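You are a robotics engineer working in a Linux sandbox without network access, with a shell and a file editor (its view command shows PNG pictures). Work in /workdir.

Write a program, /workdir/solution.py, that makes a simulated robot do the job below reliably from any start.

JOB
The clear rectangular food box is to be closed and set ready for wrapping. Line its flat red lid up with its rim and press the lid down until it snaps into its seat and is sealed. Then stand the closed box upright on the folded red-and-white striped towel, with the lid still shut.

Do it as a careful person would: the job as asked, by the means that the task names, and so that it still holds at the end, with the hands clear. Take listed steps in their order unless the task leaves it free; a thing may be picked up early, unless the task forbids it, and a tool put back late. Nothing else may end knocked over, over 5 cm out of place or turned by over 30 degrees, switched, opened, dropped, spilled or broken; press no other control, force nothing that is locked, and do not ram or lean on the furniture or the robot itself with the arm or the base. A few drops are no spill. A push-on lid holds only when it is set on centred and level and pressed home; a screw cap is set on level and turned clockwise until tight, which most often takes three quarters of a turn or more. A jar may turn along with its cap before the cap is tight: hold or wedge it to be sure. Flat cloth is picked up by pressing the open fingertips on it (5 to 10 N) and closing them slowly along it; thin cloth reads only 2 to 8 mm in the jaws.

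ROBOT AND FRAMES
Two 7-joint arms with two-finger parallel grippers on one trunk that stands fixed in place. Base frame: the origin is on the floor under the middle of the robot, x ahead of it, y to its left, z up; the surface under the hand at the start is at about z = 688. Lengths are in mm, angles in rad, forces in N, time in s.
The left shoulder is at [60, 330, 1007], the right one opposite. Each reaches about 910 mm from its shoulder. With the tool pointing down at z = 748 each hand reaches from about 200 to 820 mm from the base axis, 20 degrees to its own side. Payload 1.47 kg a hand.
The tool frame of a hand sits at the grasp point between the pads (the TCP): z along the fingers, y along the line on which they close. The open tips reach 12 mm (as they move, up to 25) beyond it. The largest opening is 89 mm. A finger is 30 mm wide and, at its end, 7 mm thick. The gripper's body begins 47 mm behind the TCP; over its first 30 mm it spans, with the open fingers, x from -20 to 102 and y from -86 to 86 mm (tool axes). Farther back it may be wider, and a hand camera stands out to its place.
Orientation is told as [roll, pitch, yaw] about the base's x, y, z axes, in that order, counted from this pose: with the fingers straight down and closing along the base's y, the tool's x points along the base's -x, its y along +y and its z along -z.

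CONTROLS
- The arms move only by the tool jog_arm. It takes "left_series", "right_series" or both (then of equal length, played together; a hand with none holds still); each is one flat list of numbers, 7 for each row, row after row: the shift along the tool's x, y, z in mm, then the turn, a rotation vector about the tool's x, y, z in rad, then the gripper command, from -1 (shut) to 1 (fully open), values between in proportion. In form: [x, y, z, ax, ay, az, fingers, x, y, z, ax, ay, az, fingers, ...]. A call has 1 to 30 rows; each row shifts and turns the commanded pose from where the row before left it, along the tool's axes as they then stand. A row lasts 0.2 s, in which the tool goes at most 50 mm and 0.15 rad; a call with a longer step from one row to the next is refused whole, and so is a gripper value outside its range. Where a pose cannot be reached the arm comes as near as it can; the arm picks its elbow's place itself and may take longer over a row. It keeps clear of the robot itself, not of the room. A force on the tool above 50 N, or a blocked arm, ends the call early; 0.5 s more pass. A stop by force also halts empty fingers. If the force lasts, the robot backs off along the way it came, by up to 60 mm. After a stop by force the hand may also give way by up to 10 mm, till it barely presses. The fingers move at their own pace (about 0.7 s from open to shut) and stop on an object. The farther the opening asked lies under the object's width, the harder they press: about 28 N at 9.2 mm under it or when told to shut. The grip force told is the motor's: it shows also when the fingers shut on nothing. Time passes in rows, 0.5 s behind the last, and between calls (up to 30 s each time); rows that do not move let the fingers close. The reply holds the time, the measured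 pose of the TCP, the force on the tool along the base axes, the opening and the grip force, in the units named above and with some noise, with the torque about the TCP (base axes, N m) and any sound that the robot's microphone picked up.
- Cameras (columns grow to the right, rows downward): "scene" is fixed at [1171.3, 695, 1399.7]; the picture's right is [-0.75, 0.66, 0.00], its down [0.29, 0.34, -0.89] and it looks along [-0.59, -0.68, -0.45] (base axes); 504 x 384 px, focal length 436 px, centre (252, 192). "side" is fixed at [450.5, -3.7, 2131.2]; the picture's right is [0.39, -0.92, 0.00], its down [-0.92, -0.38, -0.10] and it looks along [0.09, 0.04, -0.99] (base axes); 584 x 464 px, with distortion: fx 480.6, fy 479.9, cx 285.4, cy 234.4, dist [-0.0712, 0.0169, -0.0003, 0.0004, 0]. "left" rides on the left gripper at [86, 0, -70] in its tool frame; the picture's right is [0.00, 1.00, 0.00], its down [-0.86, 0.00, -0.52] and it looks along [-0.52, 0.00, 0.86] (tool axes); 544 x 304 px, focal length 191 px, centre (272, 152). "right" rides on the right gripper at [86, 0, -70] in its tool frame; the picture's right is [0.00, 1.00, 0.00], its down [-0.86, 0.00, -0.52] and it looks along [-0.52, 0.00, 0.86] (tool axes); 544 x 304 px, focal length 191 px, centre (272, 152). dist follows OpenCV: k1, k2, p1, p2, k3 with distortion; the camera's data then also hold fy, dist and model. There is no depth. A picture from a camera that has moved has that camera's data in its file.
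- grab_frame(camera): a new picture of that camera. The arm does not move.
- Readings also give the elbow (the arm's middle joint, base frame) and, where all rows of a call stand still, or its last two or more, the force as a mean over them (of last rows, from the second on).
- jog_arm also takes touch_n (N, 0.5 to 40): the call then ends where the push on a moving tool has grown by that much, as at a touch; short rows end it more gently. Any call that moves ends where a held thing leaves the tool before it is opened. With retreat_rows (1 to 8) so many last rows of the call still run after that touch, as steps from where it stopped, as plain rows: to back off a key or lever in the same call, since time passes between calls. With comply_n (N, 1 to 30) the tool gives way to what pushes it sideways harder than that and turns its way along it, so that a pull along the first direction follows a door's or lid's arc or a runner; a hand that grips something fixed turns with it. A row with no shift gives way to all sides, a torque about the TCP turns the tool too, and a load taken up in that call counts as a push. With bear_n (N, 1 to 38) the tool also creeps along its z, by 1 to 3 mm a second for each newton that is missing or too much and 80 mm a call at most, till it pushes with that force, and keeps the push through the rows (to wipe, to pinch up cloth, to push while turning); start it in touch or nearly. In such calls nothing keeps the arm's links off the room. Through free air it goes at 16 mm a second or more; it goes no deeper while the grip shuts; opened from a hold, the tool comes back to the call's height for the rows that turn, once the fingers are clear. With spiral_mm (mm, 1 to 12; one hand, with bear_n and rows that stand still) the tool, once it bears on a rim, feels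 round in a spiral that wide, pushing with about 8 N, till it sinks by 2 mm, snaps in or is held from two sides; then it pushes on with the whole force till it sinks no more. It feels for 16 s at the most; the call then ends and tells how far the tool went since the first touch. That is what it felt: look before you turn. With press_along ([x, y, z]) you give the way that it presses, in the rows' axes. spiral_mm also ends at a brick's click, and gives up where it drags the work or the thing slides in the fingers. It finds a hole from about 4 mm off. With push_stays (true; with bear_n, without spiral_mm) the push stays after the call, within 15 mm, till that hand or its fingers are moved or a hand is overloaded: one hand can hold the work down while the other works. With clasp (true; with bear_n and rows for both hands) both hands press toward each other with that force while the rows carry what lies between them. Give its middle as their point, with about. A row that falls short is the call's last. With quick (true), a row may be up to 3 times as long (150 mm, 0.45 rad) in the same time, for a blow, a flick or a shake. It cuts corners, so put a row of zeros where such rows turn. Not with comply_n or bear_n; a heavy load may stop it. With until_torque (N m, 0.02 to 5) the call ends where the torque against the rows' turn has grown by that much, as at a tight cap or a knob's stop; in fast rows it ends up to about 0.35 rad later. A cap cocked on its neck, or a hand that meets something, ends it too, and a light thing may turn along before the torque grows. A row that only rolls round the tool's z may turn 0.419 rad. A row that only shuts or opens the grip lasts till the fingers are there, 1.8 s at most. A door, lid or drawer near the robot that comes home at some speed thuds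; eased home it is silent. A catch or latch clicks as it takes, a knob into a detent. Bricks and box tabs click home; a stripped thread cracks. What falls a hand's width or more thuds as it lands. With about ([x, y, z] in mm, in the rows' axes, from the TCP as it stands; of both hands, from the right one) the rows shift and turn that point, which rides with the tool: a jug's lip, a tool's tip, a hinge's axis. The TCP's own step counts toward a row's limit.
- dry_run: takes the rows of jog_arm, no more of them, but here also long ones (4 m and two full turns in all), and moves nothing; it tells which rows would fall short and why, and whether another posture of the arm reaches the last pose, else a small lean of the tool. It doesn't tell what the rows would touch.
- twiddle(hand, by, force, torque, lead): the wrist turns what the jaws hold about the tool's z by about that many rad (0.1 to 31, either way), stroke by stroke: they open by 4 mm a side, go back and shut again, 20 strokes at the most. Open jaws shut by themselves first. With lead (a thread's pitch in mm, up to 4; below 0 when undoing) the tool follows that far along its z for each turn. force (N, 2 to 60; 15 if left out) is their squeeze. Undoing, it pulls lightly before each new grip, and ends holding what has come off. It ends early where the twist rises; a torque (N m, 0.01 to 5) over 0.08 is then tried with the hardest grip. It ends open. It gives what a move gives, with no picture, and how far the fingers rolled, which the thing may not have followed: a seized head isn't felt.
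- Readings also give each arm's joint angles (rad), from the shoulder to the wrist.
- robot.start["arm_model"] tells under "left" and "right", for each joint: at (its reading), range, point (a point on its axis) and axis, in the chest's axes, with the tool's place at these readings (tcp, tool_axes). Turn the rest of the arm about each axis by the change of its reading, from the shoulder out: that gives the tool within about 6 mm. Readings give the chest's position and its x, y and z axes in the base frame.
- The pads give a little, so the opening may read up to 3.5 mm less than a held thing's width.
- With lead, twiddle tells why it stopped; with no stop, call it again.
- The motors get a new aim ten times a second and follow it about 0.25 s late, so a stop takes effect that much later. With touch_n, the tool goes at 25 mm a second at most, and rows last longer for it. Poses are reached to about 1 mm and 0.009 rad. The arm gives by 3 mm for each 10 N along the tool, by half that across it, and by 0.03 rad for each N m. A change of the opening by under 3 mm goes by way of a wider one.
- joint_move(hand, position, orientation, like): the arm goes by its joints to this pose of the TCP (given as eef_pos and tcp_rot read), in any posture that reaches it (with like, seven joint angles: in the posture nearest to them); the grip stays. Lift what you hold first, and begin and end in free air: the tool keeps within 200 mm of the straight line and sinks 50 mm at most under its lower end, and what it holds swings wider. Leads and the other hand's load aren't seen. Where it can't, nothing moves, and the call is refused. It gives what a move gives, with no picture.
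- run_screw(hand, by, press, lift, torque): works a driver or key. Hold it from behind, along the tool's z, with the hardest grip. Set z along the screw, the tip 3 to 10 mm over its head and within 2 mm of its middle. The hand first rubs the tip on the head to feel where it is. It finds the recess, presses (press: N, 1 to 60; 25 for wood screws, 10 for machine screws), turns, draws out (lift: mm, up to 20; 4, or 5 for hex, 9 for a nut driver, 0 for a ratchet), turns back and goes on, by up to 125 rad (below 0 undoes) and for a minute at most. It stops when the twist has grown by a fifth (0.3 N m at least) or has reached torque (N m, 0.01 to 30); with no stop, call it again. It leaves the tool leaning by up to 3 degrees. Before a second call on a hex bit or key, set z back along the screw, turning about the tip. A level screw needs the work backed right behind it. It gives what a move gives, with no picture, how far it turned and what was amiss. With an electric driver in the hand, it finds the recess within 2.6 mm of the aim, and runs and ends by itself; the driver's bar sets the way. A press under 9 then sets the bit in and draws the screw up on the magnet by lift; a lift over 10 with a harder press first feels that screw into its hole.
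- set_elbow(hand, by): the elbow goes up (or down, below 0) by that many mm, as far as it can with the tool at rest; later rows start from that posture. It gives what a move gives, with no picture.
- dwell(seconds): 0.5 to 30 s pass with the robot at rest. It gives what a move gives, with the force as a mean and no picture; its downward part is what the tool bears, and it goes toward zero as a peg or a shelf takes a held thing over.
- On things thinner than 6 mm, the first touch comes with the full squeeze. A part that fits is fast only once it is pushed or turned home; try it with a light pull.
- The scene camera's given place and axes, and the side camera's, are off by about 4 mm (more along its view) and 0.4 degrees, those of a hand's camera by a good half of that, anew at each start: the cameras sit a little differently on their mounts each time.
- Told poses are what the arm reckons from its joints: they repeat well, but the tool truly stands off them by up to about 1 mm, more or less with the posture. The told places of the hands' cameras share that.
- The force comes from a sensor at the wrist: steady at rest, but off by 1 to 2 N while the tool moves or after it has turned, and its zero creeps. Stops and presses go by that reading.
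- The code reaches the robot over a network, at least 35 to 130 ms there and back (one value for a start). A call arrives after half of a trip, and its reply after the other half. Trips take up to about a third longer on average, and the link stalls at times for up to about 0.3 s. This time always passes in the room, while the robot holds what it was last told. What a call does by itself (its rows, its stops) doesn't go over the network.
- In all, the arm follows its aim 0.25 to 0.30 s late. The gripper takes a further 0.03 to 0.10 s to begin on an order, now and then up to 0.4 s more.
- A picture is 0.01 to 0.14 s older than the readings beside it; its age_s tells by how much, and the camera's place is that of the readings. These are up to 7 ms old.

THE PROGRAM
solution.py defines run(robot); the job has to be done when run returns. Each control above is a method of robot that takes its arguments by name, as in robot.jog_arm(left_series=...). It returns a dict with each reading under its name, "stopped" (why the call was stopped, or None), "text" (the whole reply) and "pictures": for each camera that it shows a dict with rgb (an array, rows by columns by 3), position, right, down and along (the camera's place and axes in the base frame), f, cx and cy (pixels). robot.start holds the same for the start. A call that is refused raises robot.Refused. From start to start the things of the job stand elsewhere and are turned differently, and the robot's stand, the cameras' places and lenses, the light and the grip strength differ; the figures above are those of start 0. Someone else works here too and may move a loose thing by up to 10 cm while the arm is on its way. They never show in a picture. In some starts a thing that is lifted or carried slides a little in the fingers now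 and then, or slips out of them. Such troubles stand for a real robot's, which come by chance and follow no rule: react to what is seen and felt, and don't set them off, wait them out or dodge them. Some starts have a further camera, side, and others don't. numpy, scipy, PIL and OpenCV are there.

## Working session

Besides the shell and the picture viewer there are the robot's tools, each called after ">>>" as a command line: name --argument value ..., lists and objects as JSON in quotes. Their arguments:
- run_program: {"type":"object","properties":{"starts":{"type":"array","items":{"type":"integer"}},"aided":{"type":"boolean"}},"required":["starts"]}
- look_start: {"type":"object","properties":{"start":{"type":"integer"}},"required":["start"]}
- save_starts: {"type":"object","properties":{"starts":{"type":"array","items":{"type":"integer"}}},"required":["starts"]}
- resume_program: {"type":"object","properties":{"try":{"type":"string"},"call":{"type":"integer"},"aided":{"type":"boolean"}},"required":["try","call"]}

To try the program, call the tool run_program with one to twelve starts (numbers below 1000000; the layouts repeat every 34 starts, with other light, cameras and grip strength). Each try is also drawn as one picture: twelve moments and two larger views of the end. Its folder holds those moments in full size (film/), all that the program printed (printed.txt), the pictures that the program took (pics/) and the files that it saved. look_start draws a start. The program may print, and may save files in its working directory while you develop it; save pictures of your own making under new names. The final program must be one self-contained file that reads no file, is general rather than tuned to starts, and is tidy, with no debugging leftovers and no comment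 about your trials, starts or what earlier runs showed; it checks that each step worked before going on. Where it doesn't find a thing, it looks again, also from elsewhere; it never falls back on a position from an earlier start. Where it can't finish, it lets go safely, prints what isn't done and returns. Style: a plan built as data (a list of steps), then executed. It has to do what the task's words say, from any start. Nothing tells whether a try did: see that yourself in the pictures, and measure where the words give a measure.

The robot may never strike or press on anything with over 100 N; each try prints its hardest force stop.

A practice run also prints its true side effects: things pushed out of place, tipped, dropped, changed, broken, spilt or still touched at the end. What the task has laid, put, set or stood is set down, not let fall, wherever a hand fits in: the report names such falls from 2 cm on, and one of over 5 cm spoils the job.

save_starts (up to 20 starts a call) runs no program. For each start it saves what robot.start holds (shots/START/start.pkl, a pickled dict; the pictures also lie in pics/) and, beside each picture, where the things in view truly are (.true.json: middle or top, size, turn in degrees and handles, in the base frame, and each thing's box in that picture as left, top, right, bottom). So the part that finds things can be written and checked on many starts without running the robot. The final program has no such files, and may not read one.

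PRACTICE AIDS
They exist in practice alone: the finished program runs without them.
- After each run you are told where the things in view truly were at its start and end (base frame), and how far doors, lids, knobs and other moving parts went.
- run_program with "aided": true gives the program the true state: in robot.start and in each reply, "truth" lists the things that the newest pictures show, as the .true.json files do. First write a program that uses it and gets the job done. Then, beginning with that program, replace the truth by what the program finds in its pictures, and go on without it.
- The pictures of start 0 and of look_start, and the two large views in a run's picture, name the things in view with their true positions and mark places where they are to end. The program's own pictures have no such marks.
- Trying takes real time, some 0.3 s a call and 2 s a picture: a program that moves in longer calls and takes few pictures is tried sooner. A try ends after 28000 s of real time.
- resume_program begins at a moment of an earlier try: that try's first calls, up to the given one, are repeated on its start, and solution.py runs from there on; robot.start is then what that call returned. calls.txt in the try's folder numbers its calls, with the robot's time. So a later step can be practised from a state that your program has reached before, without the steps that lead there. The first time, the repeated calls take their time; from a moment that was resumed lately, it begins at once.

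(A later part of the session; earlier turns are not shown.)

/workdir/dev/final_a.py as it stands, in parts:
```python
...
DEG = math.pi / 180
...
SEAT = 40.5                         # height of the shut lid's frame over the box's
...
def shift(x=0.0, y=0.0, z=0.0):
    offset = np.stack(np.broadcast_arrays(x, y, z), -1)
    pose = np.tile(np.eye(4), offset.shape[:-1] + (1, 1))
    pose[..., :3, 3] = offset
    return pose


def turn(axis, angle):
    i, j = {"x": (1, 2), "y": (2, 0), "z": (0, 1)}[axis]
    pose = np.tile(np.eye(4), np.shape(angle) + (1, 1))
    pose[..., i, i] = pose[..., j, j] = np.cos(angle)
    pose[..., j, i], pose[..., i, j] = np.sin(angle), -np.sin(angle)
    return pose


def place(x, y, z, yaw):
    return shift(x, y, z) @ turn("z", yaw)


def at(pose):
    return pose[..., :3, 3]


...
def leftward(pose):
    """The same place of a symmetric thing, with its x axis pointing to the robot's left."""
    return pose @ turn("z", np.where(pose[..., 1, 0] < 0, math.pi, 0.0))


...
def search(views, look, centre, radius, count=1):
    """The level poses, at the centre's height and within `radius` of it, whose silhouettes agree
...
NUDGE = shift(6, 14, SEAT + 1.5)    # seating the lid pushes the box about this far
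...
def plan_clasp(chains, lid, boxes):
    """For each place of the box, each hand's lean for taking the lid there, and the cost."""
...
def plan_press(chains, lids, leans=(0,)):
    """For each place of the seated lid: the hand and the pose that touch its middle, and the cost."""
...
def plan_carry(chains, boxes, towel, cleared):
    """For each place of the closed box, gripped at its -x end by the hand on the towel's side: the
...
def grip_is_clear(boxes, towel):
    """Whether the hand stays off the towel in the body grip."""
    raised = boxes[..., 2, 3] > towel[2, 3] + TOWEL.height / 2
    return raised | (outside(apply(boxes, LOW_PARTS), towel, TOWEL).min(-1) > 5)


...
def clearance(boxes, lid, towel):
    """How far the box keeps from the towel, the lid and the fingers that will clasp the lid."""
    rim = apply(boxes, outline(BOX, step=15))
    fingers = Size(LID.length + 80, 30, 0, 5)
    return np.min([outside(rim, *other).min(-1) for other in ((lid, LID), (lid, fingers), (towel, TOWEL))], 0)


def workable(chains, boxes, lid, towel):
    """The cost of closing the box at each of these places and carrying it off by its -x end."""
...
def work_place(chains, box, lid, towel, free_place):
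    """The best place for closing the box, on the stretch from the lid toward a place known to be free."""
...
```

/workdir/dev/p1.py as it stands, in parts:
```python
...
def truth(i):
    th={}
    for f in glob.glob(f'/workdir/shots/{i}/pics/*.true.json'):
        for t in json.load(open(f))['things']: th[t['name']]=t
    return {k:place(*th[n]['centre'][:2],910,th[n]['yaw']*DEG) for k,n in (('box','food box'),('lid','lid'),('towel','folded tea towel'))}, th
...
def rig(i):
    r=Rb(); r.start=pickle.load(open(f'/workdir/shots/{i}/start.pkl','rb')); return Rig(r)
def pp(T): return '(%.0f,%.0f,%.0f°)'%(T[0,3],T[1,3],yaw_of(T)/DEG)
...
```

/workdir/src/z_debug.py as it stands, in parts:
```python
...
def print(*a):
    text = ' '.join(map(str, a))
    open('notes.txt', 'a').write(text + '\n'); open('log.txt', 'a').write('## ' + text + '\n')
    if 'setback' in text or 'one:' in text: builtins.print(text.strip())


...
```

```bash
cd /workdir; cat > dev/p7.py <<'E'
exec(open('/workdir/dev/p1.py').read().split("if __name__")[0])
g=rig(4); w,_=truth(4); ch=g.chains
W=work_place(ch,w['box'],w['lid'],w['towel'],w['box']); print('site',pp(W),'clearance %.1f'%clearance(W,w['lid'],w['towel']))
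for B in (W,place(440,275,910,90*DEG)):
    ends=B@turn('z',np.array([0,math.pi])); closed=ends.copy(); closed[:,:2,3]=at(leftward(ends)@NUDGE)[:,:2]
    print(pp(B),'clear %.1f'%clearance(B,w['lid'],w['towel']),'nudged clear',clearance(closed,w['lid'],w['towel']),'grip',grip_is_clear(closed,w['towel']),'press',plan_press(ch,closed@shift(z=SEAT))[-1],'carry',plan_carry(ch,closed,w['towel'],w['lid'])[-1],'clasp',plan_clasp(ch,w['lid'],ends)[-1],'=>',workable(ch,ends,w['lid'],w['towel']))
E
python dev/p7.py
python - <<'E'
import cv2,glob,numpy as np
t=[]
for s in (105,1234,20507,106):
    L=sorted(glob.glob(f'/workdir/runs/038_start{s}/pics/*side.png')) or sorted(glob.glob(f'/workdir/runs/038_start{s}/pics/*scene.png'))
    for p in L[1:3]:
        a=cv2.resize(cv2.imread(p),(500,397)); cv2.putText(a,f'{s} '+p.split('/')[-1],(6,22),0,0.7,(0,255,255),2); t.append(a)
cv2.imwrite('/workdir/dev/v.png',np.vstack([np.hstack(t[i:i+4]) for i in (0,4)]))
E
sed -n 6,30p runs/038_start77777/calls.txt | tr '\n' ';'
```

```text
site (442,275,90°) clearance 18.2
(442,275,90°) clear 18.2 nudged clear [4.2 4.2] grip [ True  True] press [0. 0.] carry [ 3. inf] clasp [42.5 42.5] => [45.5  inf]
(440,275,90°) clear 16.0 nudged clear [2. 2.] grip [ True  True] press [0. 0.] carry [ 3. inf] clasp [42.5 42.5] => [inf inf]
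6 13.5 s jog_arm;7 13.6 s grab_frame;8 14.7 s jog_arm;9 17.8 s jog_arm;10 21.6 s jog_arm;11 21.7 s grab_frame;12 26.9 s jog_arm;13 27.0 s grab_frame;14 28.3 s jog_arm;15 30.5 s jog_arm;16 30.7 s grab_frame;17 32.3 s jog_arm;18 35.6 s jog_arm;19 36.6 s jog_arm;20 37.7 s jog_arm;21 39.4 s jog_arm;22 41.1 s jog_arm;23 42.0 s jog_arm;24 46.3 s jog_arm;25 46.4 s grab_frame;26 50.6 s jog_arm;27 53.7 s jog_arm;28 53.8 s grab_frame;29 54.0 s grab_frame;30 56.2 s jog_arm;
```

View /workdir/dev/v.png

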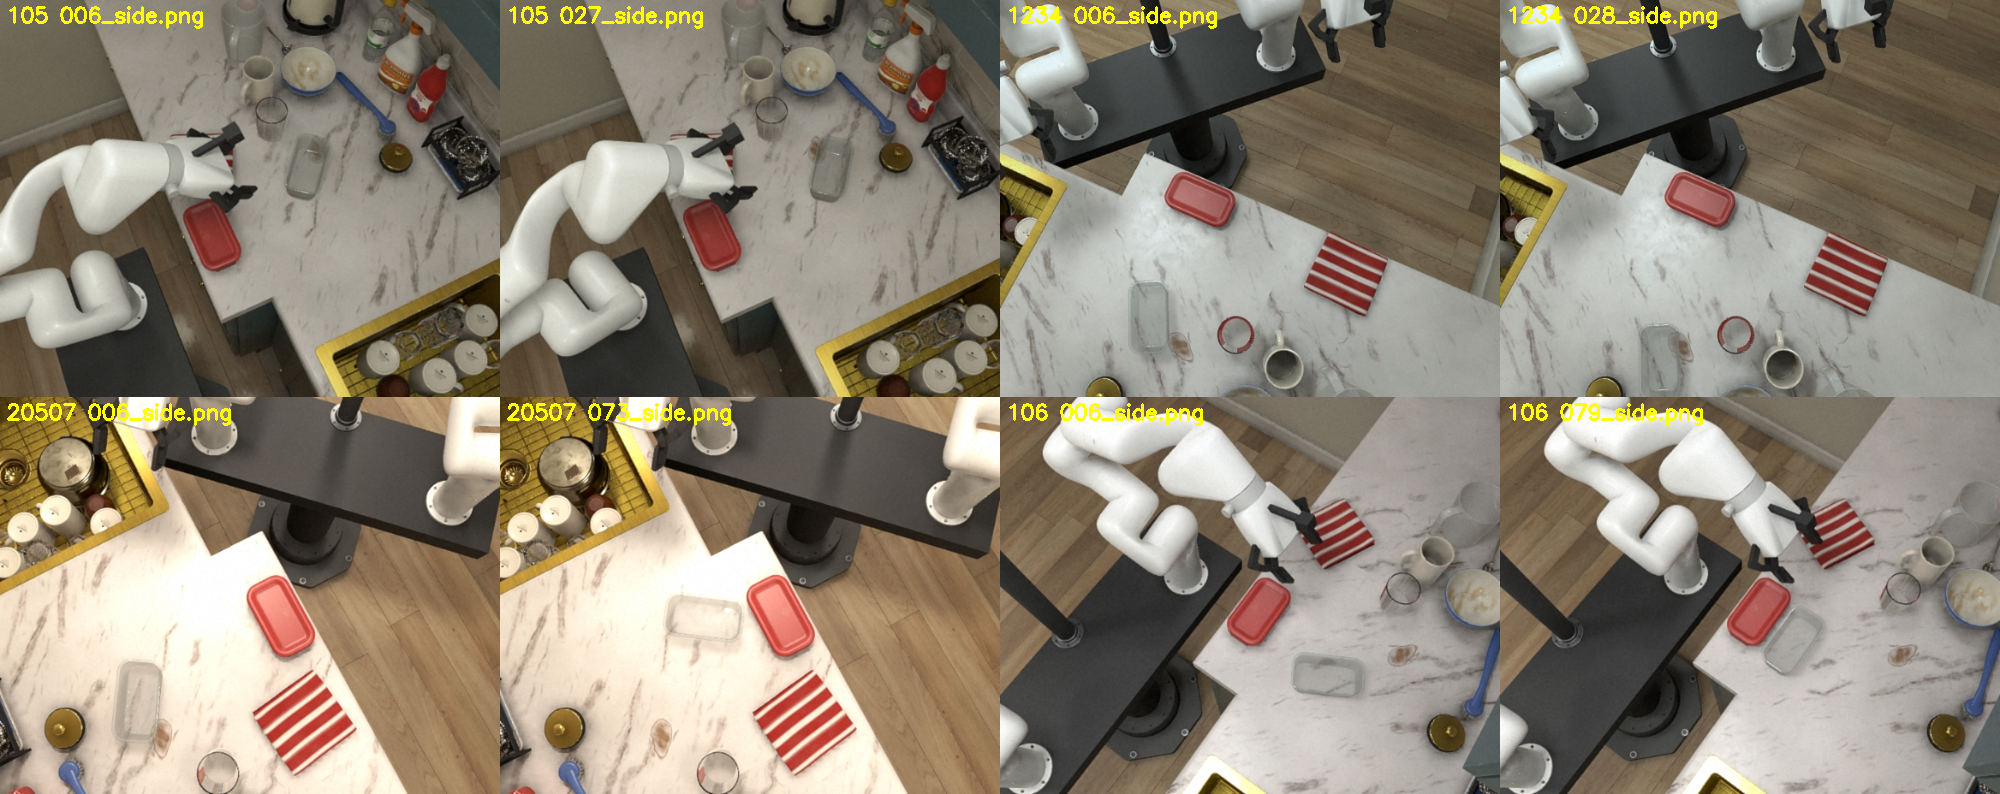

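```bash
cd /workdir; cat > dev/t18.py <<'E'
import glob,re,ast,math,os
for d in sorted(glob.glob('/workdir/runs/0[23]*')):
    if not os.path.exists(d+'/log.txt'): continue
    last=None; call=''; lid=None
    for line in open(d+'/log.txt'):
        m=re.match(r'(\d+) t=\S+ (\S+) (\S+)',line)
        if m: call=m.group(1)+' '+m.group(3)
        if line.strip().startswith('truth'):
            try: T={t[0]:t for t in ast.literal_eval(line.strip()[6:])}
            except Exception: continue
            if 'lid' in T: lid=T['lid'][1]
            if 'food b' in T:
                c=T['food b'][1]
                if last and math.dist(c[:2],last[:2])>35 and not re.search(r'slide_box>move|stand_box|drag_box|_drop',call) and 'pinch_rim' not in call:
                    print(os.path.basename(d),call,last,'->',c,'lid',lid)
                last=c
E
python dev/t18.py
```

```text
022_start0 147 finish>let_go>rise>move [808.0, 276.0, 970.0] -> [782.0, 342.0, 944.0] lid [779.0, 351.0, 972.0]
022_start0 148 finish>let_go>park>swing [782.0, 342.0, 944.0] -> [812.0, 649.0, 30.0] lid [779.0, 351.0, 972.0]
024_start11 14 let_go>rise>move [588.0, 330.0, 940.0] -> [518.0, 351.0, 940.0] lid [330.0, 300.0, 928.0]
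024_start13 29 lift_lid>clasp_lid>travel>move [587.0, -177.0, 940.0] -> [533.0, -245.0, 940.0] lid [481.0, -56.0, 928.0]
027_start1 4 feel [630.0, -101.0, 940.0] -> [639.0, -148.0, 940.0] lid [639.0, -148.0, 969.0]
027_start1 4 feel [639.0, -148.0, 940.0] -> [591.0, -161.0, 940.0] lid [591.0, -161.0, 969.0]
027_start1 4 feel [589.0, -158.0, 940.0] -> [628.0, -101.0, 940.0] lid [628.0, -101.0, 969.0]
027_start1 4 feel [628.0, -101.0, 940.0] -> [638.0, -137.0, 940.0] lid [638.0, -137.0, 969.0]
027_start1 4 feel [638.0, -137.0, 940.0] -> [591.0, -154.0, 940.0] lid [591.0, -154.0, 969.0]
027_start1 4 feel [585.0, -154.0, 940.0] -> [627.0, -94.0, 940.0] lid [627.0, -94.0, 969.0]
029_start3 35 ferry_lid>carry_lid>hold_lid>clasp [451.0, 324.0, 940.0] -> [528.0, 276.0, 940.0] lid [406.0, 322.0, 1002.0]
030_start35 25 lift_lid>clasp_lid>travel>move [648.0, -114.0, 940.0] -> [691.0, -179.0, 940.0] lid [516.0, -21.0, 928.0]
030_start43 35 ferry_lid>carry_lid>hold_lid>clasp [619.0, -146.0, 940.0] -> [670.0, -210.0, 940.0] lid [540.0, -66.0, 1002.0]
031_start9 25 lift_lid>clasp_lid>travel>move [618.0, -144.0, 940.0] -> [661.0, -233.0, 940.0] lid [516.0, -21.0, 928.0]
032_start6 23 lift_lid>clasp_lid>travel>move [639.0, -127.0, 940.0] -> [679.0, -201.0, 940.0] lid [516.0, -21.0, 928.0]
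033_start6 35 ferry_lid>carry_lid>hold_lid>clasp [639.0, -127.0, 940.0] -> [577.0, -156.0, 940.0] lid [547.0, -59.0, 1002.0]
035_start72 35 ferry_lid>carry_lid>hold_lid>clasp [456.0, 270.0, 940.0] -> [476.0, 359.0, 940.0] lid [409.0, 270.0, 1002.0]
```

```bash
cd /workdir && ls && ls src dev && cat src/mk.sh && wc -l src/*.py solution.py && cat src/e_steps.py
```

```text
dev
pics
runs
shots
solution.py
src
src_v1
src_v2
start0
dev:
base.py
c1.png
c2.png
cache.py
cal.pkl
clasp.py
clear.py
crop.py
ds.py
e1.py
e10.py
e11.py
e12.py
e13.py
e14.py
e15.py
e16.py
e17.py
e2.py
e3.py
e4.py
e5.py
e6.py
e7.py
e8.py
e9.py
ends.png
ends.py
eye1.py
final_a.py
k1.py
k2.py
k3.py
kin.py
kin2.py
lib.py
m_scene.png
m_side.png
mk.sh
mont.py
o1.txt
o10.txt
o2.txt
p1.py
p2.py
p5.py
p6.py
p7.py
q1.py
s1.py
s10.py
s11.py
s2.py
s3.py
s4.py
s5.py
s6.py
s7.py
s8.py
s9.py
see.py
summ.py
t1.py
t10.py
t11.py
t12.py
t13.py
t14.py
t15.py
t16.py
t17.py
t18.py
t2.py
t3.py
t4.py
t5.py
t6.py
t7.py
t8.py
t9.py
v.png
v1.py
v2.py
view.py
x1.py
x2.py
x3.py

src:
a_base.py
b_aided.py
b_eyes.py
c_arms.py
d_plan.py
e_steps.py
mk.sh
z_debug.py
z_fault.py
z_fault2.py
#!/bin/bash
cd /workdir/src; cat a_base.py $1 c_arms.py d_plan.py e_steps.py $2 > /workdir/solution.py; python -m pyflakes /workdir/solution.py 2>/dev/null; python -c "import ast;ast.parse(open('/workdir/solution.py').read())"
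   178 src/a_base.py
    45 src/b_aided.py
   225 src/b_eyes.py
   188 src/c_arms.py
   204 src/d_plan.py
   525 src/e_steps.py
    78 src/z_debug.py
    15 src/z_fault.py
    20 src/z_fault2.py
  1320 solution.py
  2798 total
# ------------------------------------------------------------------------------------------- steps

LOOKOUTS = [(0, 50), (0, 20), (-35, 45), (35, 45), (0, 65)]     # a hand's bearing and lean (degrees)
WORKSPACE, WORKSPACE_RADIUS = (500, 0), 800                     # all that the arms could reach
NEARBY = 140                                                    # as far as a thing may have been moved


def other(hand):
    return HANDS[1 - HANDS.index(hand)]


class Job:
    """What is known about the things, and the steps of the plan."""

    def __init__(self, robot):
        self.rig = Rig(robot)
        self.chains = self.rig.chains
        self.eyes = Eyes(self.rig)
        self.counter = self.lid = self.box = self.towel = None
        self.site = None            # where the box is to be closed
        self.lid_home = None        # where the lid was picked up from the counter
        self.refused_snap = False   # pressing did not shut the lid as it lies now
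        self.holding = None         # "rim", "lid" or "body"
        self.grips = {}             # the poses of the hands that are at a thing, in that thing's frame
        self.span = None            # the clasping hands' distance
        self.swivel = None          # the closed box's turn on its way to the towel
        self.droop = None           # the gripped box's pose, relative to where it would be if level

    # ---- what holds

    def lid_sounds(self):
        """The lid snaps into its seat and pops out of it."""
        return re.findall("snap|pop", " ".join(self.rig.sounds))

    def sealed(self):
        return self.lid_sounds()[-1:] == ["snap"]

    def lid_is_on(self):
        return self.lid[2, 3] > self.counter + SEAT / 2

    def lid_is_level(self):
        return tilt_of(self.lid) < 7 * DEG and abs(self.lid[2, 3] - SEAT - self.standing_box()[2, 3]) < 7

    def lid_is_askew(self):
        in_line = self.lid_is_level() or "pop" in self.lid_sounds()
        return self.lid_is_on() and not self.sealed() and (self.refused_snap or not in_line)

    def box_is_placed(self):
        ends = self.box @ turn("z", np.array([0, math.pi]))
        return (self.site is not None and apart(self.box, self.site) < 25
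                and clearance(self.box, self.lid, self.towel) > 8
                and np.isfinite(workable(self.chains, ends, self.lid, self.towel)).any())

    def box_is_on_towel(self):
        return apart(self.box, self.towel) < 25 and self.lid_is_level()

    def box_has_strayed(self):
        """Whether it stands out beyond its site, where the low wrist could meet other things."""
        route = place(*at(self.lid_home), bearing(self.lid_home, self.towel))
        box, site = np.abs(apply(np.linalg.inv(route), np.array([at(self.box), at(self.site)]))[:, 1])
        return box > site + 25

    def standing_box(self):
        on_towel = outside(at(self.box), self.towel, TOWEL) < 0
        return levelled(self.box, self.counter + TOWEL.height * on_towel)

    def carry_plan(self):
        """The closed box's frame for the body grip and its turn on the way; None if there is none."""
        ends = self.standing_box() @ turn("z", np.array([0, math.pi]))
        swivels, costs = plan_carry(self.chains, ends, self.towel, self.lid_home)
        if np.isfinite(costs.min()) and self.lid_is_level() and not self.box_has_strayed():
            return ends[costs.argmin()], swivels[costs.argmin()]
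        return None

    # ---- looking

    def update(self, name, pose, moved):
        """Note where a thing is now; it is a setback if it is gone or over `moved` from where it was."""
        before = getattr(self, name)
        if pose is None:
            raise Unseen("the %s is not to be seen" % name)
        setattr(self, name, facing(pose, before))
        if drift(pose, before) > moved:
            raise Setback("the %s is %.0f mm from where it was" % (name, drift(pose, before)))

    def see_lid(self, views, moved=math.inf, guesses=()):
        heights = (self.lid[2, 3], self.counter, self.counter + SEAT + TOWEL.height / 2)
        self.update("lid", find_lid(views, at(self.lid), NEARBY, heights, [self.lid, *guesses]), moved)
        if self.holding == "lid":
            return
        if self.lid_home is None or (abs(self.lid[2, 3] - self.counter) < 8 and tilt_of(self.lid) < 3 * DEG):
            self.counter = self.lid[2, 3]
            self.box, self.towel = levelled(self.box, self.counter), levelled(self.towel, self.counter)
        elif self.lid_is_on():
            self.box = self.lid @ shift(z=-SEAT)

    def see_box(self, views, moved=math.inf):
        pose, share = find_box(views, at(self.box), NEARBY, self.box)
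        self.update("box", pose if share > 0.4 else None, moved)

    def see_towel(self):
        views = self.eyes.look(*HANDS, *self.eyes.fixed)
        self.towel = find_towel(views, self.lid, at(self.towel), NEARBY, self.towel)

    def inspect(self, thing, see):
        """Take a close look at a thing from above, and from other sides if that does not show it."""
        for hand, pose in plan_views(self.chains, self.eyes.mounts, levelled(thing, self.counter))[:3]:
            self.park(other(hand))
            self.rig.opening[hand] = OPEN
            self.rig.travel({hand: pose})
            with contextlib.suppress(Unseen):
                return see(self.eyes.look(hand))
        raise Setback("a close look did not show the thing that was looked for")

    def inspect_lid(self):
        self.inspect(self.lid, self.see_lid)

    def inspect_box(self):
        self.inspect(self.box, self.see_box)

    def survey(self):
        """Look over the whole counter from one pair of lookouts after another, till all is found."""
        views = []
        for azimuth, lean in LOOKOUTS:
            self.rig.opening = dict.fromkeys(HANDS, OPEN)
            self.rig.travel({hand: self.lookout(hand, azimuth, lean) for hand in HANDS})
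            views += self.eyes.look(*HANDS, calibrate=True)
            found, sure = self.find_all(views + self.eyes.look(*self.eyes.fixed))
            if sure:
                return
        if not found:
            raise Setback("the lid, the box and the towel are not all to be seen")

    def find_all(self, views):
        """Whether the views show the lid and the towel, and whether they leave no doubt of the box."""
        untouched = self.lid_home is None       # then the lid's height tells the counter's
        heights = range(600, 1101, 25) if untouched else self.counter + np.array([0, SEAT + TOWEL.height / 2])
        lid = find_lid(views, WORKSPACE, WORKSPACE_RADIUS, heights)
        if lid is None:
            return False, False
        self.lid, self.counter = lid, lid[2, 3] if untouched else self.counter
        middle = np.r_[WORKSPACE, self.counter]
        self.box, share = (lid @ shift(z=-SEAT), 1) if self.lid_is_on() else find_box(views, middle, WORKSPACE_RADIUS)
        self.towel = find_towel(views, lid, middle, WORKSPACE_RADIUS, self.towel)
        return self.towel is not None, self.towel is not None and share > 0.95

    # ---- getting out of the way

    def lookout(self, hand, azimuth=0, lean=LOOKOUTS[0][1]):
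        shoulder = self.chains[hand].shoulder
        return shoulder @ turn("z", azimuth * DEG) @ shift(330, 0, 230) @ AHEAD @ turn("y", lean * DEG)

    def rise(self, hand, height):
        """Go up until the TCP is that high over the counter, toward the shoulder if it is far out."""
        pose = self.rig.pose(hand)
        if self.counter is None or pose[2, 3] > self.counter + height - 5:
            return
        inward = (at(self.chains[hand].shoulder) - at(pose))[:2] / apart(self.chains[hand].shoulder, pose)
        pulls = np.arange(0, 161, 40)
        goals = shift(*np.outer(inward, pulls), self.counter + height - pose[2, 3]) @ pose
        self.rig.move({hand: [goals[best(strain(self.chains[hand].room([goals])) + 0.2 * pulls)[0]]]})

    def park(self, hand):
        rest = self.lookout(hand)
        if self.rig.miss(hand, rest) > 10:
            self.rise(hand, 180)
            if abs(self.rig.now[hand + "_joint angles"][4]) > 0.9:
                self.rig.swing(hand, rest)
            else:
                self.rig.travel({hand: rest})

    def let_go(self):
        """Set down whatever is held and draw the hands away from the things."""
        if self.holding == "lid":
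            self.put_lid_back()
        elif self.holding and max(map(self.rig.width, self.grips)) < 1.5:
            self.holding = None
        elif self.holding == "body":
            self.lower_box()
        elif self.holding == "rim":
            self.release_rim()
        for hand in list(self.grips):
            del self.grips[hand]
            self.rig.move({hand: [backed(self.rig.pose(hand), 60)]}, 15)
        for hand in HANDS:
            self.rise(hand, 150)
        for hand in HANDS:
            self.park(hand)

    # ---- the open box

    def slide_box(self):
        """Pinch one of its walls and take it, just clear of the counter, to a site beside the lid."""
        self.inspect_box()
        for _ in range(4):
            if self.box_is_placed():
                return
            free_place = self.box if self.site is None else self.site
            self.site = work_place(self.chains, self.box, self.lid, self.towel, free_place)
            hand, taken, carried, path = plan_slide(self.chains, self.box, self.site, self.lid)
            self.pinch_rim(hand, taken)
            lifted = [pose @ shift(z=3) for pose in path]
            self.rig.move({hand: [pose @ taken for pose in lifted[:2]] + [pose @ carried for pose in lifted[2:]]}, 20)
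            self.rig.move({hand: [path[-1] @ carried]}, 2)
            self.release_rim()
            self.box = path[-1]
            self.inspect_box()
        raise Setback("the box does not come to stand where both arms reach it")

    def pinch_rim(self, hand, grip):
        self.park(other(hand))
        self.rig.opening[hand] = 40
        self.rig.travel({hand: backed(self.box @ grip, 60)})
        self.see_box(self.eyes.look(hand), 20)
        self.grips = {hand: grip}
        self.rig.move({hand: [backed(self.box @ grip, 36)]}, 15)
        if self.rig.feel({hand: [self.box @ grip]}):
            raise Setback("a finger met something on its way to the box's wall")
        self.see_box(self.eyes.look(hand), 12)
        self.holding = "rim"
        self.rig.fingers(hand, 0)
        if not 2 < self.rig.width(hand) < 14:
            raise Setback("the box's wall is not between the fingers")

    def release_rim(self):
        hand, = self.grips
        self.rig.fingers(hand, 30)
        self.holding, self.grips = None, {}
        self.rig.move({hand: [backed(self.rig.pose(hand), 60)]}, 15)

    # ---- the lid

    def clasp_lid(self):
        """Bring shut fingers down beside the lid's two ends, looking on the way, and press them in."""
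        leans, cost = plan_clasp(self.chains, self.lid_home, levelled(self.box, self.counter)[None])
        if not np.isfinite(cost[0]):
            raise Setback("the two hands do not reach both the lid and the box")
        on_box = self.lid_is_on()

        def hands(gap, z):
            lid = leftward(levelled(self.lid, self.lid[2, 3] if on_box else self.counter))
            return {hand: [lid @ clasp_grip(hand, leans[hand][0], gap, z)] for hand in HANDS}

        self.rig.opening = dict.fromkeys(HANDS, 0)
        for hand in HANDS:
            self.rig.travel({hand: hands(20, 75 - 30 * on_box)[hand][0]})
        self.see_lid(self.eyes.look(*HANDS), 25)
        self.rig.move(hands(12, 26), 20)
        self.see_lid(self.eyes.look(*HANDS), 8)
        self.grips = dict.fromkeys(HANDS)
        if self.rig.feel(hands(10, 0)):
            raise Setback("a finger met something beside the lid")
        self.see_lid(self.eyes.look(*HANDS), 6)
        self.rig.move(hands(0, 0), 2)
        self.span = apart(*map(self.rig.pose, HANDS))
        self.hold_lid({hand: [self.rig.pose(hand)] for hand in HANDS}, 10)
        self.lid = self.felt_lid({hand: clasp_grip(hand, leans[hand][0]) for hand in HANDS})
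        self.holding, self.grips = "lid", {hand: np.linalg.inv(self.lid) @ self.rig.pose(hand) for hand in HANDS}

    def felt_lid(self, grips):
        """The clasped lid's pose, going by the hands."""
        return between(*(self.rig.pose(hand) @ np.linalg.inv(grips[hand]) for hand in HANDS), 0.5)

    def hold_lid(self, paths, step):
        """Take the clasping hands through their poses, and check that the lid is still between them."""
        middle = sum(at(self.rig.pose(hand)) for hand in HANDS) / 2
        done = self.rig.clasp(paths, middle, step)
        pressing = min(np.linalg.norm(self.rig.force(hand)) for hand in HANDS) > 3
        if not pressing or abs(apart(*map(self.rig.pose, HANDS)) - self.span) > 8:
            self.spread_hands()
            raise Setback("the lid is not between the hands")
        if not done or max(self.rig.miss(hand, paths[hand][-1]) for hand in HANDS) > 12:
            raise Setback("the hands could not carry the lid on")

    def carry_lid(self, poses, step=7):
        self.hold_lid({hand: [pose @ self.grips[hand] for pose in poses] for hand in HANDS}, step)
        self.lid = poses[-1]

    def ferry_lid(self, goal):
        """Carry the lid on at its height, in legs short enough for one call each."""
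        start = self.lid
        for share in np.linspace(0, 1, math.ceil(drift(start, goal) / 110) + 1)[1:]:
            self.carry_lid([between(start, goal, share)])

    def spread_hands(self):
        poses = {hand: self.rig.pose(hand) for hand in HANDS}
        self.holding, self.grips = None, {}
        middle = sum(map(at, poses.values())) / 2
        out = {hand: (at(pose) - middle) * [1, 1, 0] for hand, pose in poses.items()}
        out = {hand: way / np.linalg.norm(way) for hand, way in out.items()}
        self.rig.move({hand: [shift(*14 * out[hand]) @ poses[hand]] for hand in HANDS}, 4)
        self.rig.move({hand: [shift(*22 * out[hand] + [0, 0, 45]) @ poses[hand]] for hand in HANDS}, 20)

    def put_lid_back(self):
        self.lid = self.felt_lid(self.grips)
        if apart(self.lid, self.lid_home) > 10:
            self.carry_lid([levelled(self.lid, self.counter + LID_LIFT)])
            self.ferry_lid(levelled(self.lid_home, self.counter + LID_LIFT))
        self.carry_lid([levelled(self.lid_home, self.counter + 2)])
        self.spread_hands()

    def take_lid_off(self):
        self.clasp_lid()
        self.put_lid_back()
        self.see_lid(self.eyes.look(*HANDS), 30)

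    def lift_lid(self):
        self.refused_snap = False
        self.rig.sounds.clear()
        self.lid_home = leftward(levelled(self.lid, self.counter))
        self.clasp_lid()
        self.lid_home = self.lid
        self.carry_lid([self.lid @ shift(z=LID_LIFT)], 10)

    def seat_lid(self):
        """Look at the rim and the clasped lid together, hook the lid over the rim and let it go."""
        level = self.lid_home[2, 3]
        self.ferry_lid(levelled(leftward(self.box), level) @ PEEP)
        felt = self.felt_lid(self.grips)
        views = self.eyes.look(*HANDS)
        self.see_box(views, 25)
        self.see_lid(views, 10)
        if tilt_of(self.lid) > 6 * DEG:
            raise Setback("the lid has tipped between the hands")
        self.grips = {hand: np.linalg.inv(levelled(self.lid, felt[2, 3])) @ felt @ self.grips[hand] for hand in HANDS}
        free = np.array([self.rig.force(hand)[2] for hand in HANDS])

        def loads():
            return np.array([self.rig.force(hand)[2] for hand in HANDS]) - free

        box = levelled(leftward(self.box), level)
        self.carry_lid([box @ over_rim(-8, 0, 22, -5, 0)])
        self.carry_lid([box @ over_rim(*point) for point in HOOK_TAB], 2)
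        if loads().max() > 3:
            raise Setback("a tab of the lid came down on the rim")
        for first in (0, 3):
            self.carry_lid([box @ over_rim(*point) for point in HOOK_SKIRT[first:first + 3]], 2)
        for _ in range(3):
            if loads().max() > 2.5:     # the end that is down draws the box along, in under the caught one
                box = box @ shift(4 * np.sign(loads()[0] - loads()[1]), 2)
                self.carry_lid([box @ over_rim(*HOOK_SKIRT[-1])], 1)
        if loads().max() > 2.5:
            raise Setback("the lid caught on the rim")
        self.carry_lid([box @ NUDGE @ shift(z=1)], 1)
        self.spread_hands()
        self.see_lid(self.eyes.look(*HANDS))
        if self.lid_is_askew() or not self.lid_is_on():
            raise Setback("the lid does not lie level on the rim")

    def touch_lid(self, hand, opening, touch):
        """Bring the fingertips down on the lid's middle; `touch` is about where they will meet it."""
        self.park(other(hand))
        self.rig.opening[hand] = opening
        self.rig.travel({hand: shift(z=50) @ touch})
        before = self.lid
        self.see_lid(self.eyes.look(hand), 20)
        touch = shift(*(at(self.lid) - at(before))[:2]) @ touch
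        self.grips = {hand: None}
        self.rig.move({hand: [shift(z=14) @ touch]}, 20)
        if not self.rig.feel({hand: [shift(z=-10) @ touch]}, 1.5, 2):
            raise Setback("the fingers did not meet the lid")

    def leave_lid(self, hand):
        self.grips = {}
        self.rig.move({hand: [shift(z=50) @ self.rig.pose(hand)]}, 20)
        self.see_lid(self.eyes.look(hand))

    def press_lid(self):
        """Press on the lid's middle till it is heard to snap. The touch also tells the counter's height."""
        hand, touch, cost = (part[0] for part in plan_press(self.chains, self.lid[None], (0, 20, 35, 50)))
        if not np.isfinite(cost):
            raise Setback("no hand reaches the lid's middle")
        hand, expected = str(hand), self.lid[2, 3]
        self.touch_lid(hand, 0, touch)
        level = expected + self.rig.pose(hand)[2, 3] - touch[2, 3] - NUDGE[2, 3]
        for force in (20, 32):
            self.rig.play({hand: self.rig.still(hand, 8)}, bear_n=force, press_along=(-touch[2, :3]).tolist())
            if self.sealed():
                break
        else:
            self.refused_snap = True
            raise Setback("the lid did not snap shut")
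        if abs(level - self.counter) < 4:
            self.counter = level
        self.leave_lid(hand)

    # ---- the closed box

    def drag_box(self):
        """Draw the closed box along by bearing lightly on its lid."""
        start = levelled(self.box, self.counter)
        hand, grip, goal = plan_drag(self.chains, start, self.towel, self.lid_home)
        self.touch_lid(hand, 70, levelled(self.box, self.box[2, 3]) @ grip)
        grip = np.linalg.inv(levelled(self.box, self.counter)) @ self.rig.pose(hand)
        rows = self.rig.rows({hand: [goal @ grip]}, 6)[hand]
        self.rig.play({hand: self.rig.still(hand, 3) + rows}, bear_n=5)
        self.lid = goal @ shift(z=SEAT)
        self.leave_lid(hand)

    def take_box(self):
        """Slide the open fingers in under the lid's skirt from one end, and shut them on the body."""
        hand = nearest_hand(self.chains, self.towel)
        for each in HANDS:
            self.park(each)
        self.see_towel()
        plan = self.carry_plan()
        if plan is None:
            raise Setback("the closed box cannot be gripped where it stands")
        planned, self.swivel = plan

        def grip():
            return facing(self.standing_box(), planned) @ BODY_GRIP

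        self.rig.swing(hand, shift(z=130) @ backed(grip(), REACH_IN))
        self.rig.opening[hand] = OPEN
        self.see_lid(self.eyes.look(hand), 25)
        if self.rig.feel({hand: [backed(grip(), REACH_IN)]}, 5, 6):
            raise Setback("the hand met something on its way down")
        self.see_lid(self.eyes.look(hand), 10)
        self.grips = {hand: BODY_GRIP}
        self.rig.move({hand: [backed(grip(), REACH_IN - 12)]}, 10)
        if self.rig.feel({hand: [grip()]}):
            raise Setback("a finger met something on its way round the box")
        self.see_lid(self.eyes.look(hand), 8)
        self.rig.fingers(hand, 0)
        self.holding, self.droop = "body", np.eye(4)
        self.grips = {hand: np.linalg.inv(facing(self.standing_box(), planned)) @ self.rig.pose(hand)}
        self.check_hold()

    def check_hold(self):
        """Make sure that the closed box is in the jaws, and allow for how it sits in them now.
        Returns how far its lowest corner hangs below where a level box's would be."""
        (hand, grip), = self.grips.items()
        tool = self.rig.pose(hand)
        if not 62 < self.rig.width(hand) < 86:
            raise Setback("the box is not in the jaws")
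        if not self.sealed():
            raise Setback("the lid has popped open")
        slips = turn("y", np.array([0, -10, -20]) * DEG)
        self.lid, *tipped = tool @ slips @ np.linalg.inv(grip) @ self.droop @ shift(z=SEAT)
        self.see_lid(self.eyes.look(hand), guesses=tipped)
        box = self.lid @ shift(z=-SEAT)
        pads = np.linalg.solve(box, tool[:, 3])[:3]
        if tilt_of(box) > 22 * DEG or np.linalg.norm(pads - at(BODY_GRIP)) > 20:
            raise Setback("the box has slipped too far in the jaws")
        level = place(*at(tool), yaw_of(box)) @ shift(*-pads)
        self.grips, self.droop = {hand: np.linalg.inv(level) @ tool}, np.linalg.inv(level) @ box
        return -apply(self.droop, outline(BOX, inset=10))[:, 2].min()

    def stand_box(self):
        """Carry it over in legs, checking the hold and the towel's place after each, and set it down."""
        hand, = self.grips
        start, sag = self.standing_box(), 0
        for leg in (0, 1, 2, 3, 3, 3):
            pose = carry_path(start, self.towel, self.lid_home, self.swivel)[leg]
            self.rig.move({hand: [shift(z=sag) @ pose @ self.grips[hand]]}, 30)
            sag = self.check_hold()
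            self.see_towel()
            if leg == 3 and apart(self.box, self.towel) < 12:
                break
        self.lower_box()

    def lower_box(self):
        """Press the box down, which also levels it in the jaws, and draw the open fingers out."""
        (hand, grip), = self.grips.items()
        pose = self.rig.pose(hand)
        self.rig.feel({hand: [shift(z=self.counter + 16 - pose[2, 3]) @ pose]}, 2, 8)
        self.rig.fingers(hand, OPEN)
        self.holding = None
        box = self.rig.pose(hand) @ np.linalg.inv(grip)
        self.lid = box @ shift(z=SEAT)
        self.rig.move({hand: [box @ shift(-50, 0, 2) @ grip]}, 8)
        self.grips = {}
        self.rig.move({hand: [box @ shift(-58, 0, 45) @ grip]}, 15)
        self.see_lid(self.eyes.look(hand))

    def finish(self):
        self.let_go()
        self.inspect_lid()
        self.see_towel()
        self.let_go()
        if not (self.sealed() and self.box_is_on_towel()):
            raise Setback("the box does not stand shut and upright in the middle of the towel")


Step = namedtuple("Step", "task action needed")

PLAN = [
    Step("find the lid, the box and the towel", Job.survey, lambda job: True),
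    Step("look at the lid from close by", Job.inspect_lid, lambda job: True),
    Step("take the lid off again, as it lies askew", Job.take_lid_off, Job.lid_is_askew),
    Step("slide the box to where both arms reach", Job.slide_box, lambda job: not job.lid_is_on()),
    Step("pick up the lid", Job.lift_lid, lambda job: not job.lid_is_on()),
    Step("line the lid up with the rim", Job.seat_lid, lambda job: job.holding == "lid"),
    Step("press the lid home", Job.press_lid, lambda job: not job.sealed()),
    Step("draw the closed box to where it can be gripped", Job.drag_box,
         lambda job: not job.box_is_on_towel() and job.carry_plan() is None),
    Step("pick up the closed box", Job.take_box, lambda job: not job.box_is_on_towel()),
    Step("stand the box on the towel", Job.stand_box, lambda job: job.holding == "body"),
    Step("clear the hands and check the result", Job.finish, lambda job: True),
]
ROUNDS = 10


def run(robot):
    job = Job(robot)
    for _ in range(ROUNDS):
        try:
            for index, step in enumerate(PLAN):
                if step.needed(job):
                    print("%6.1f s  %s" % (job.rig.now["clock"], step.task))
                    step.action(job)
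            print("Done: the closed box stands on the towel.")
            return
        except (Setback, robot.Refused) as trouble:
            print("          setback: %s" % trouble)
        for _ in range(3):
            try:
                job.let_go()
                break
            except (Setback, robot.Refused) as trouble:
                print("          setback while letting go: %s" % trouble)
        if job.holding:
            break
    print("Not done: " + "; ".join(step.task for step in PLAN[index:]))
```

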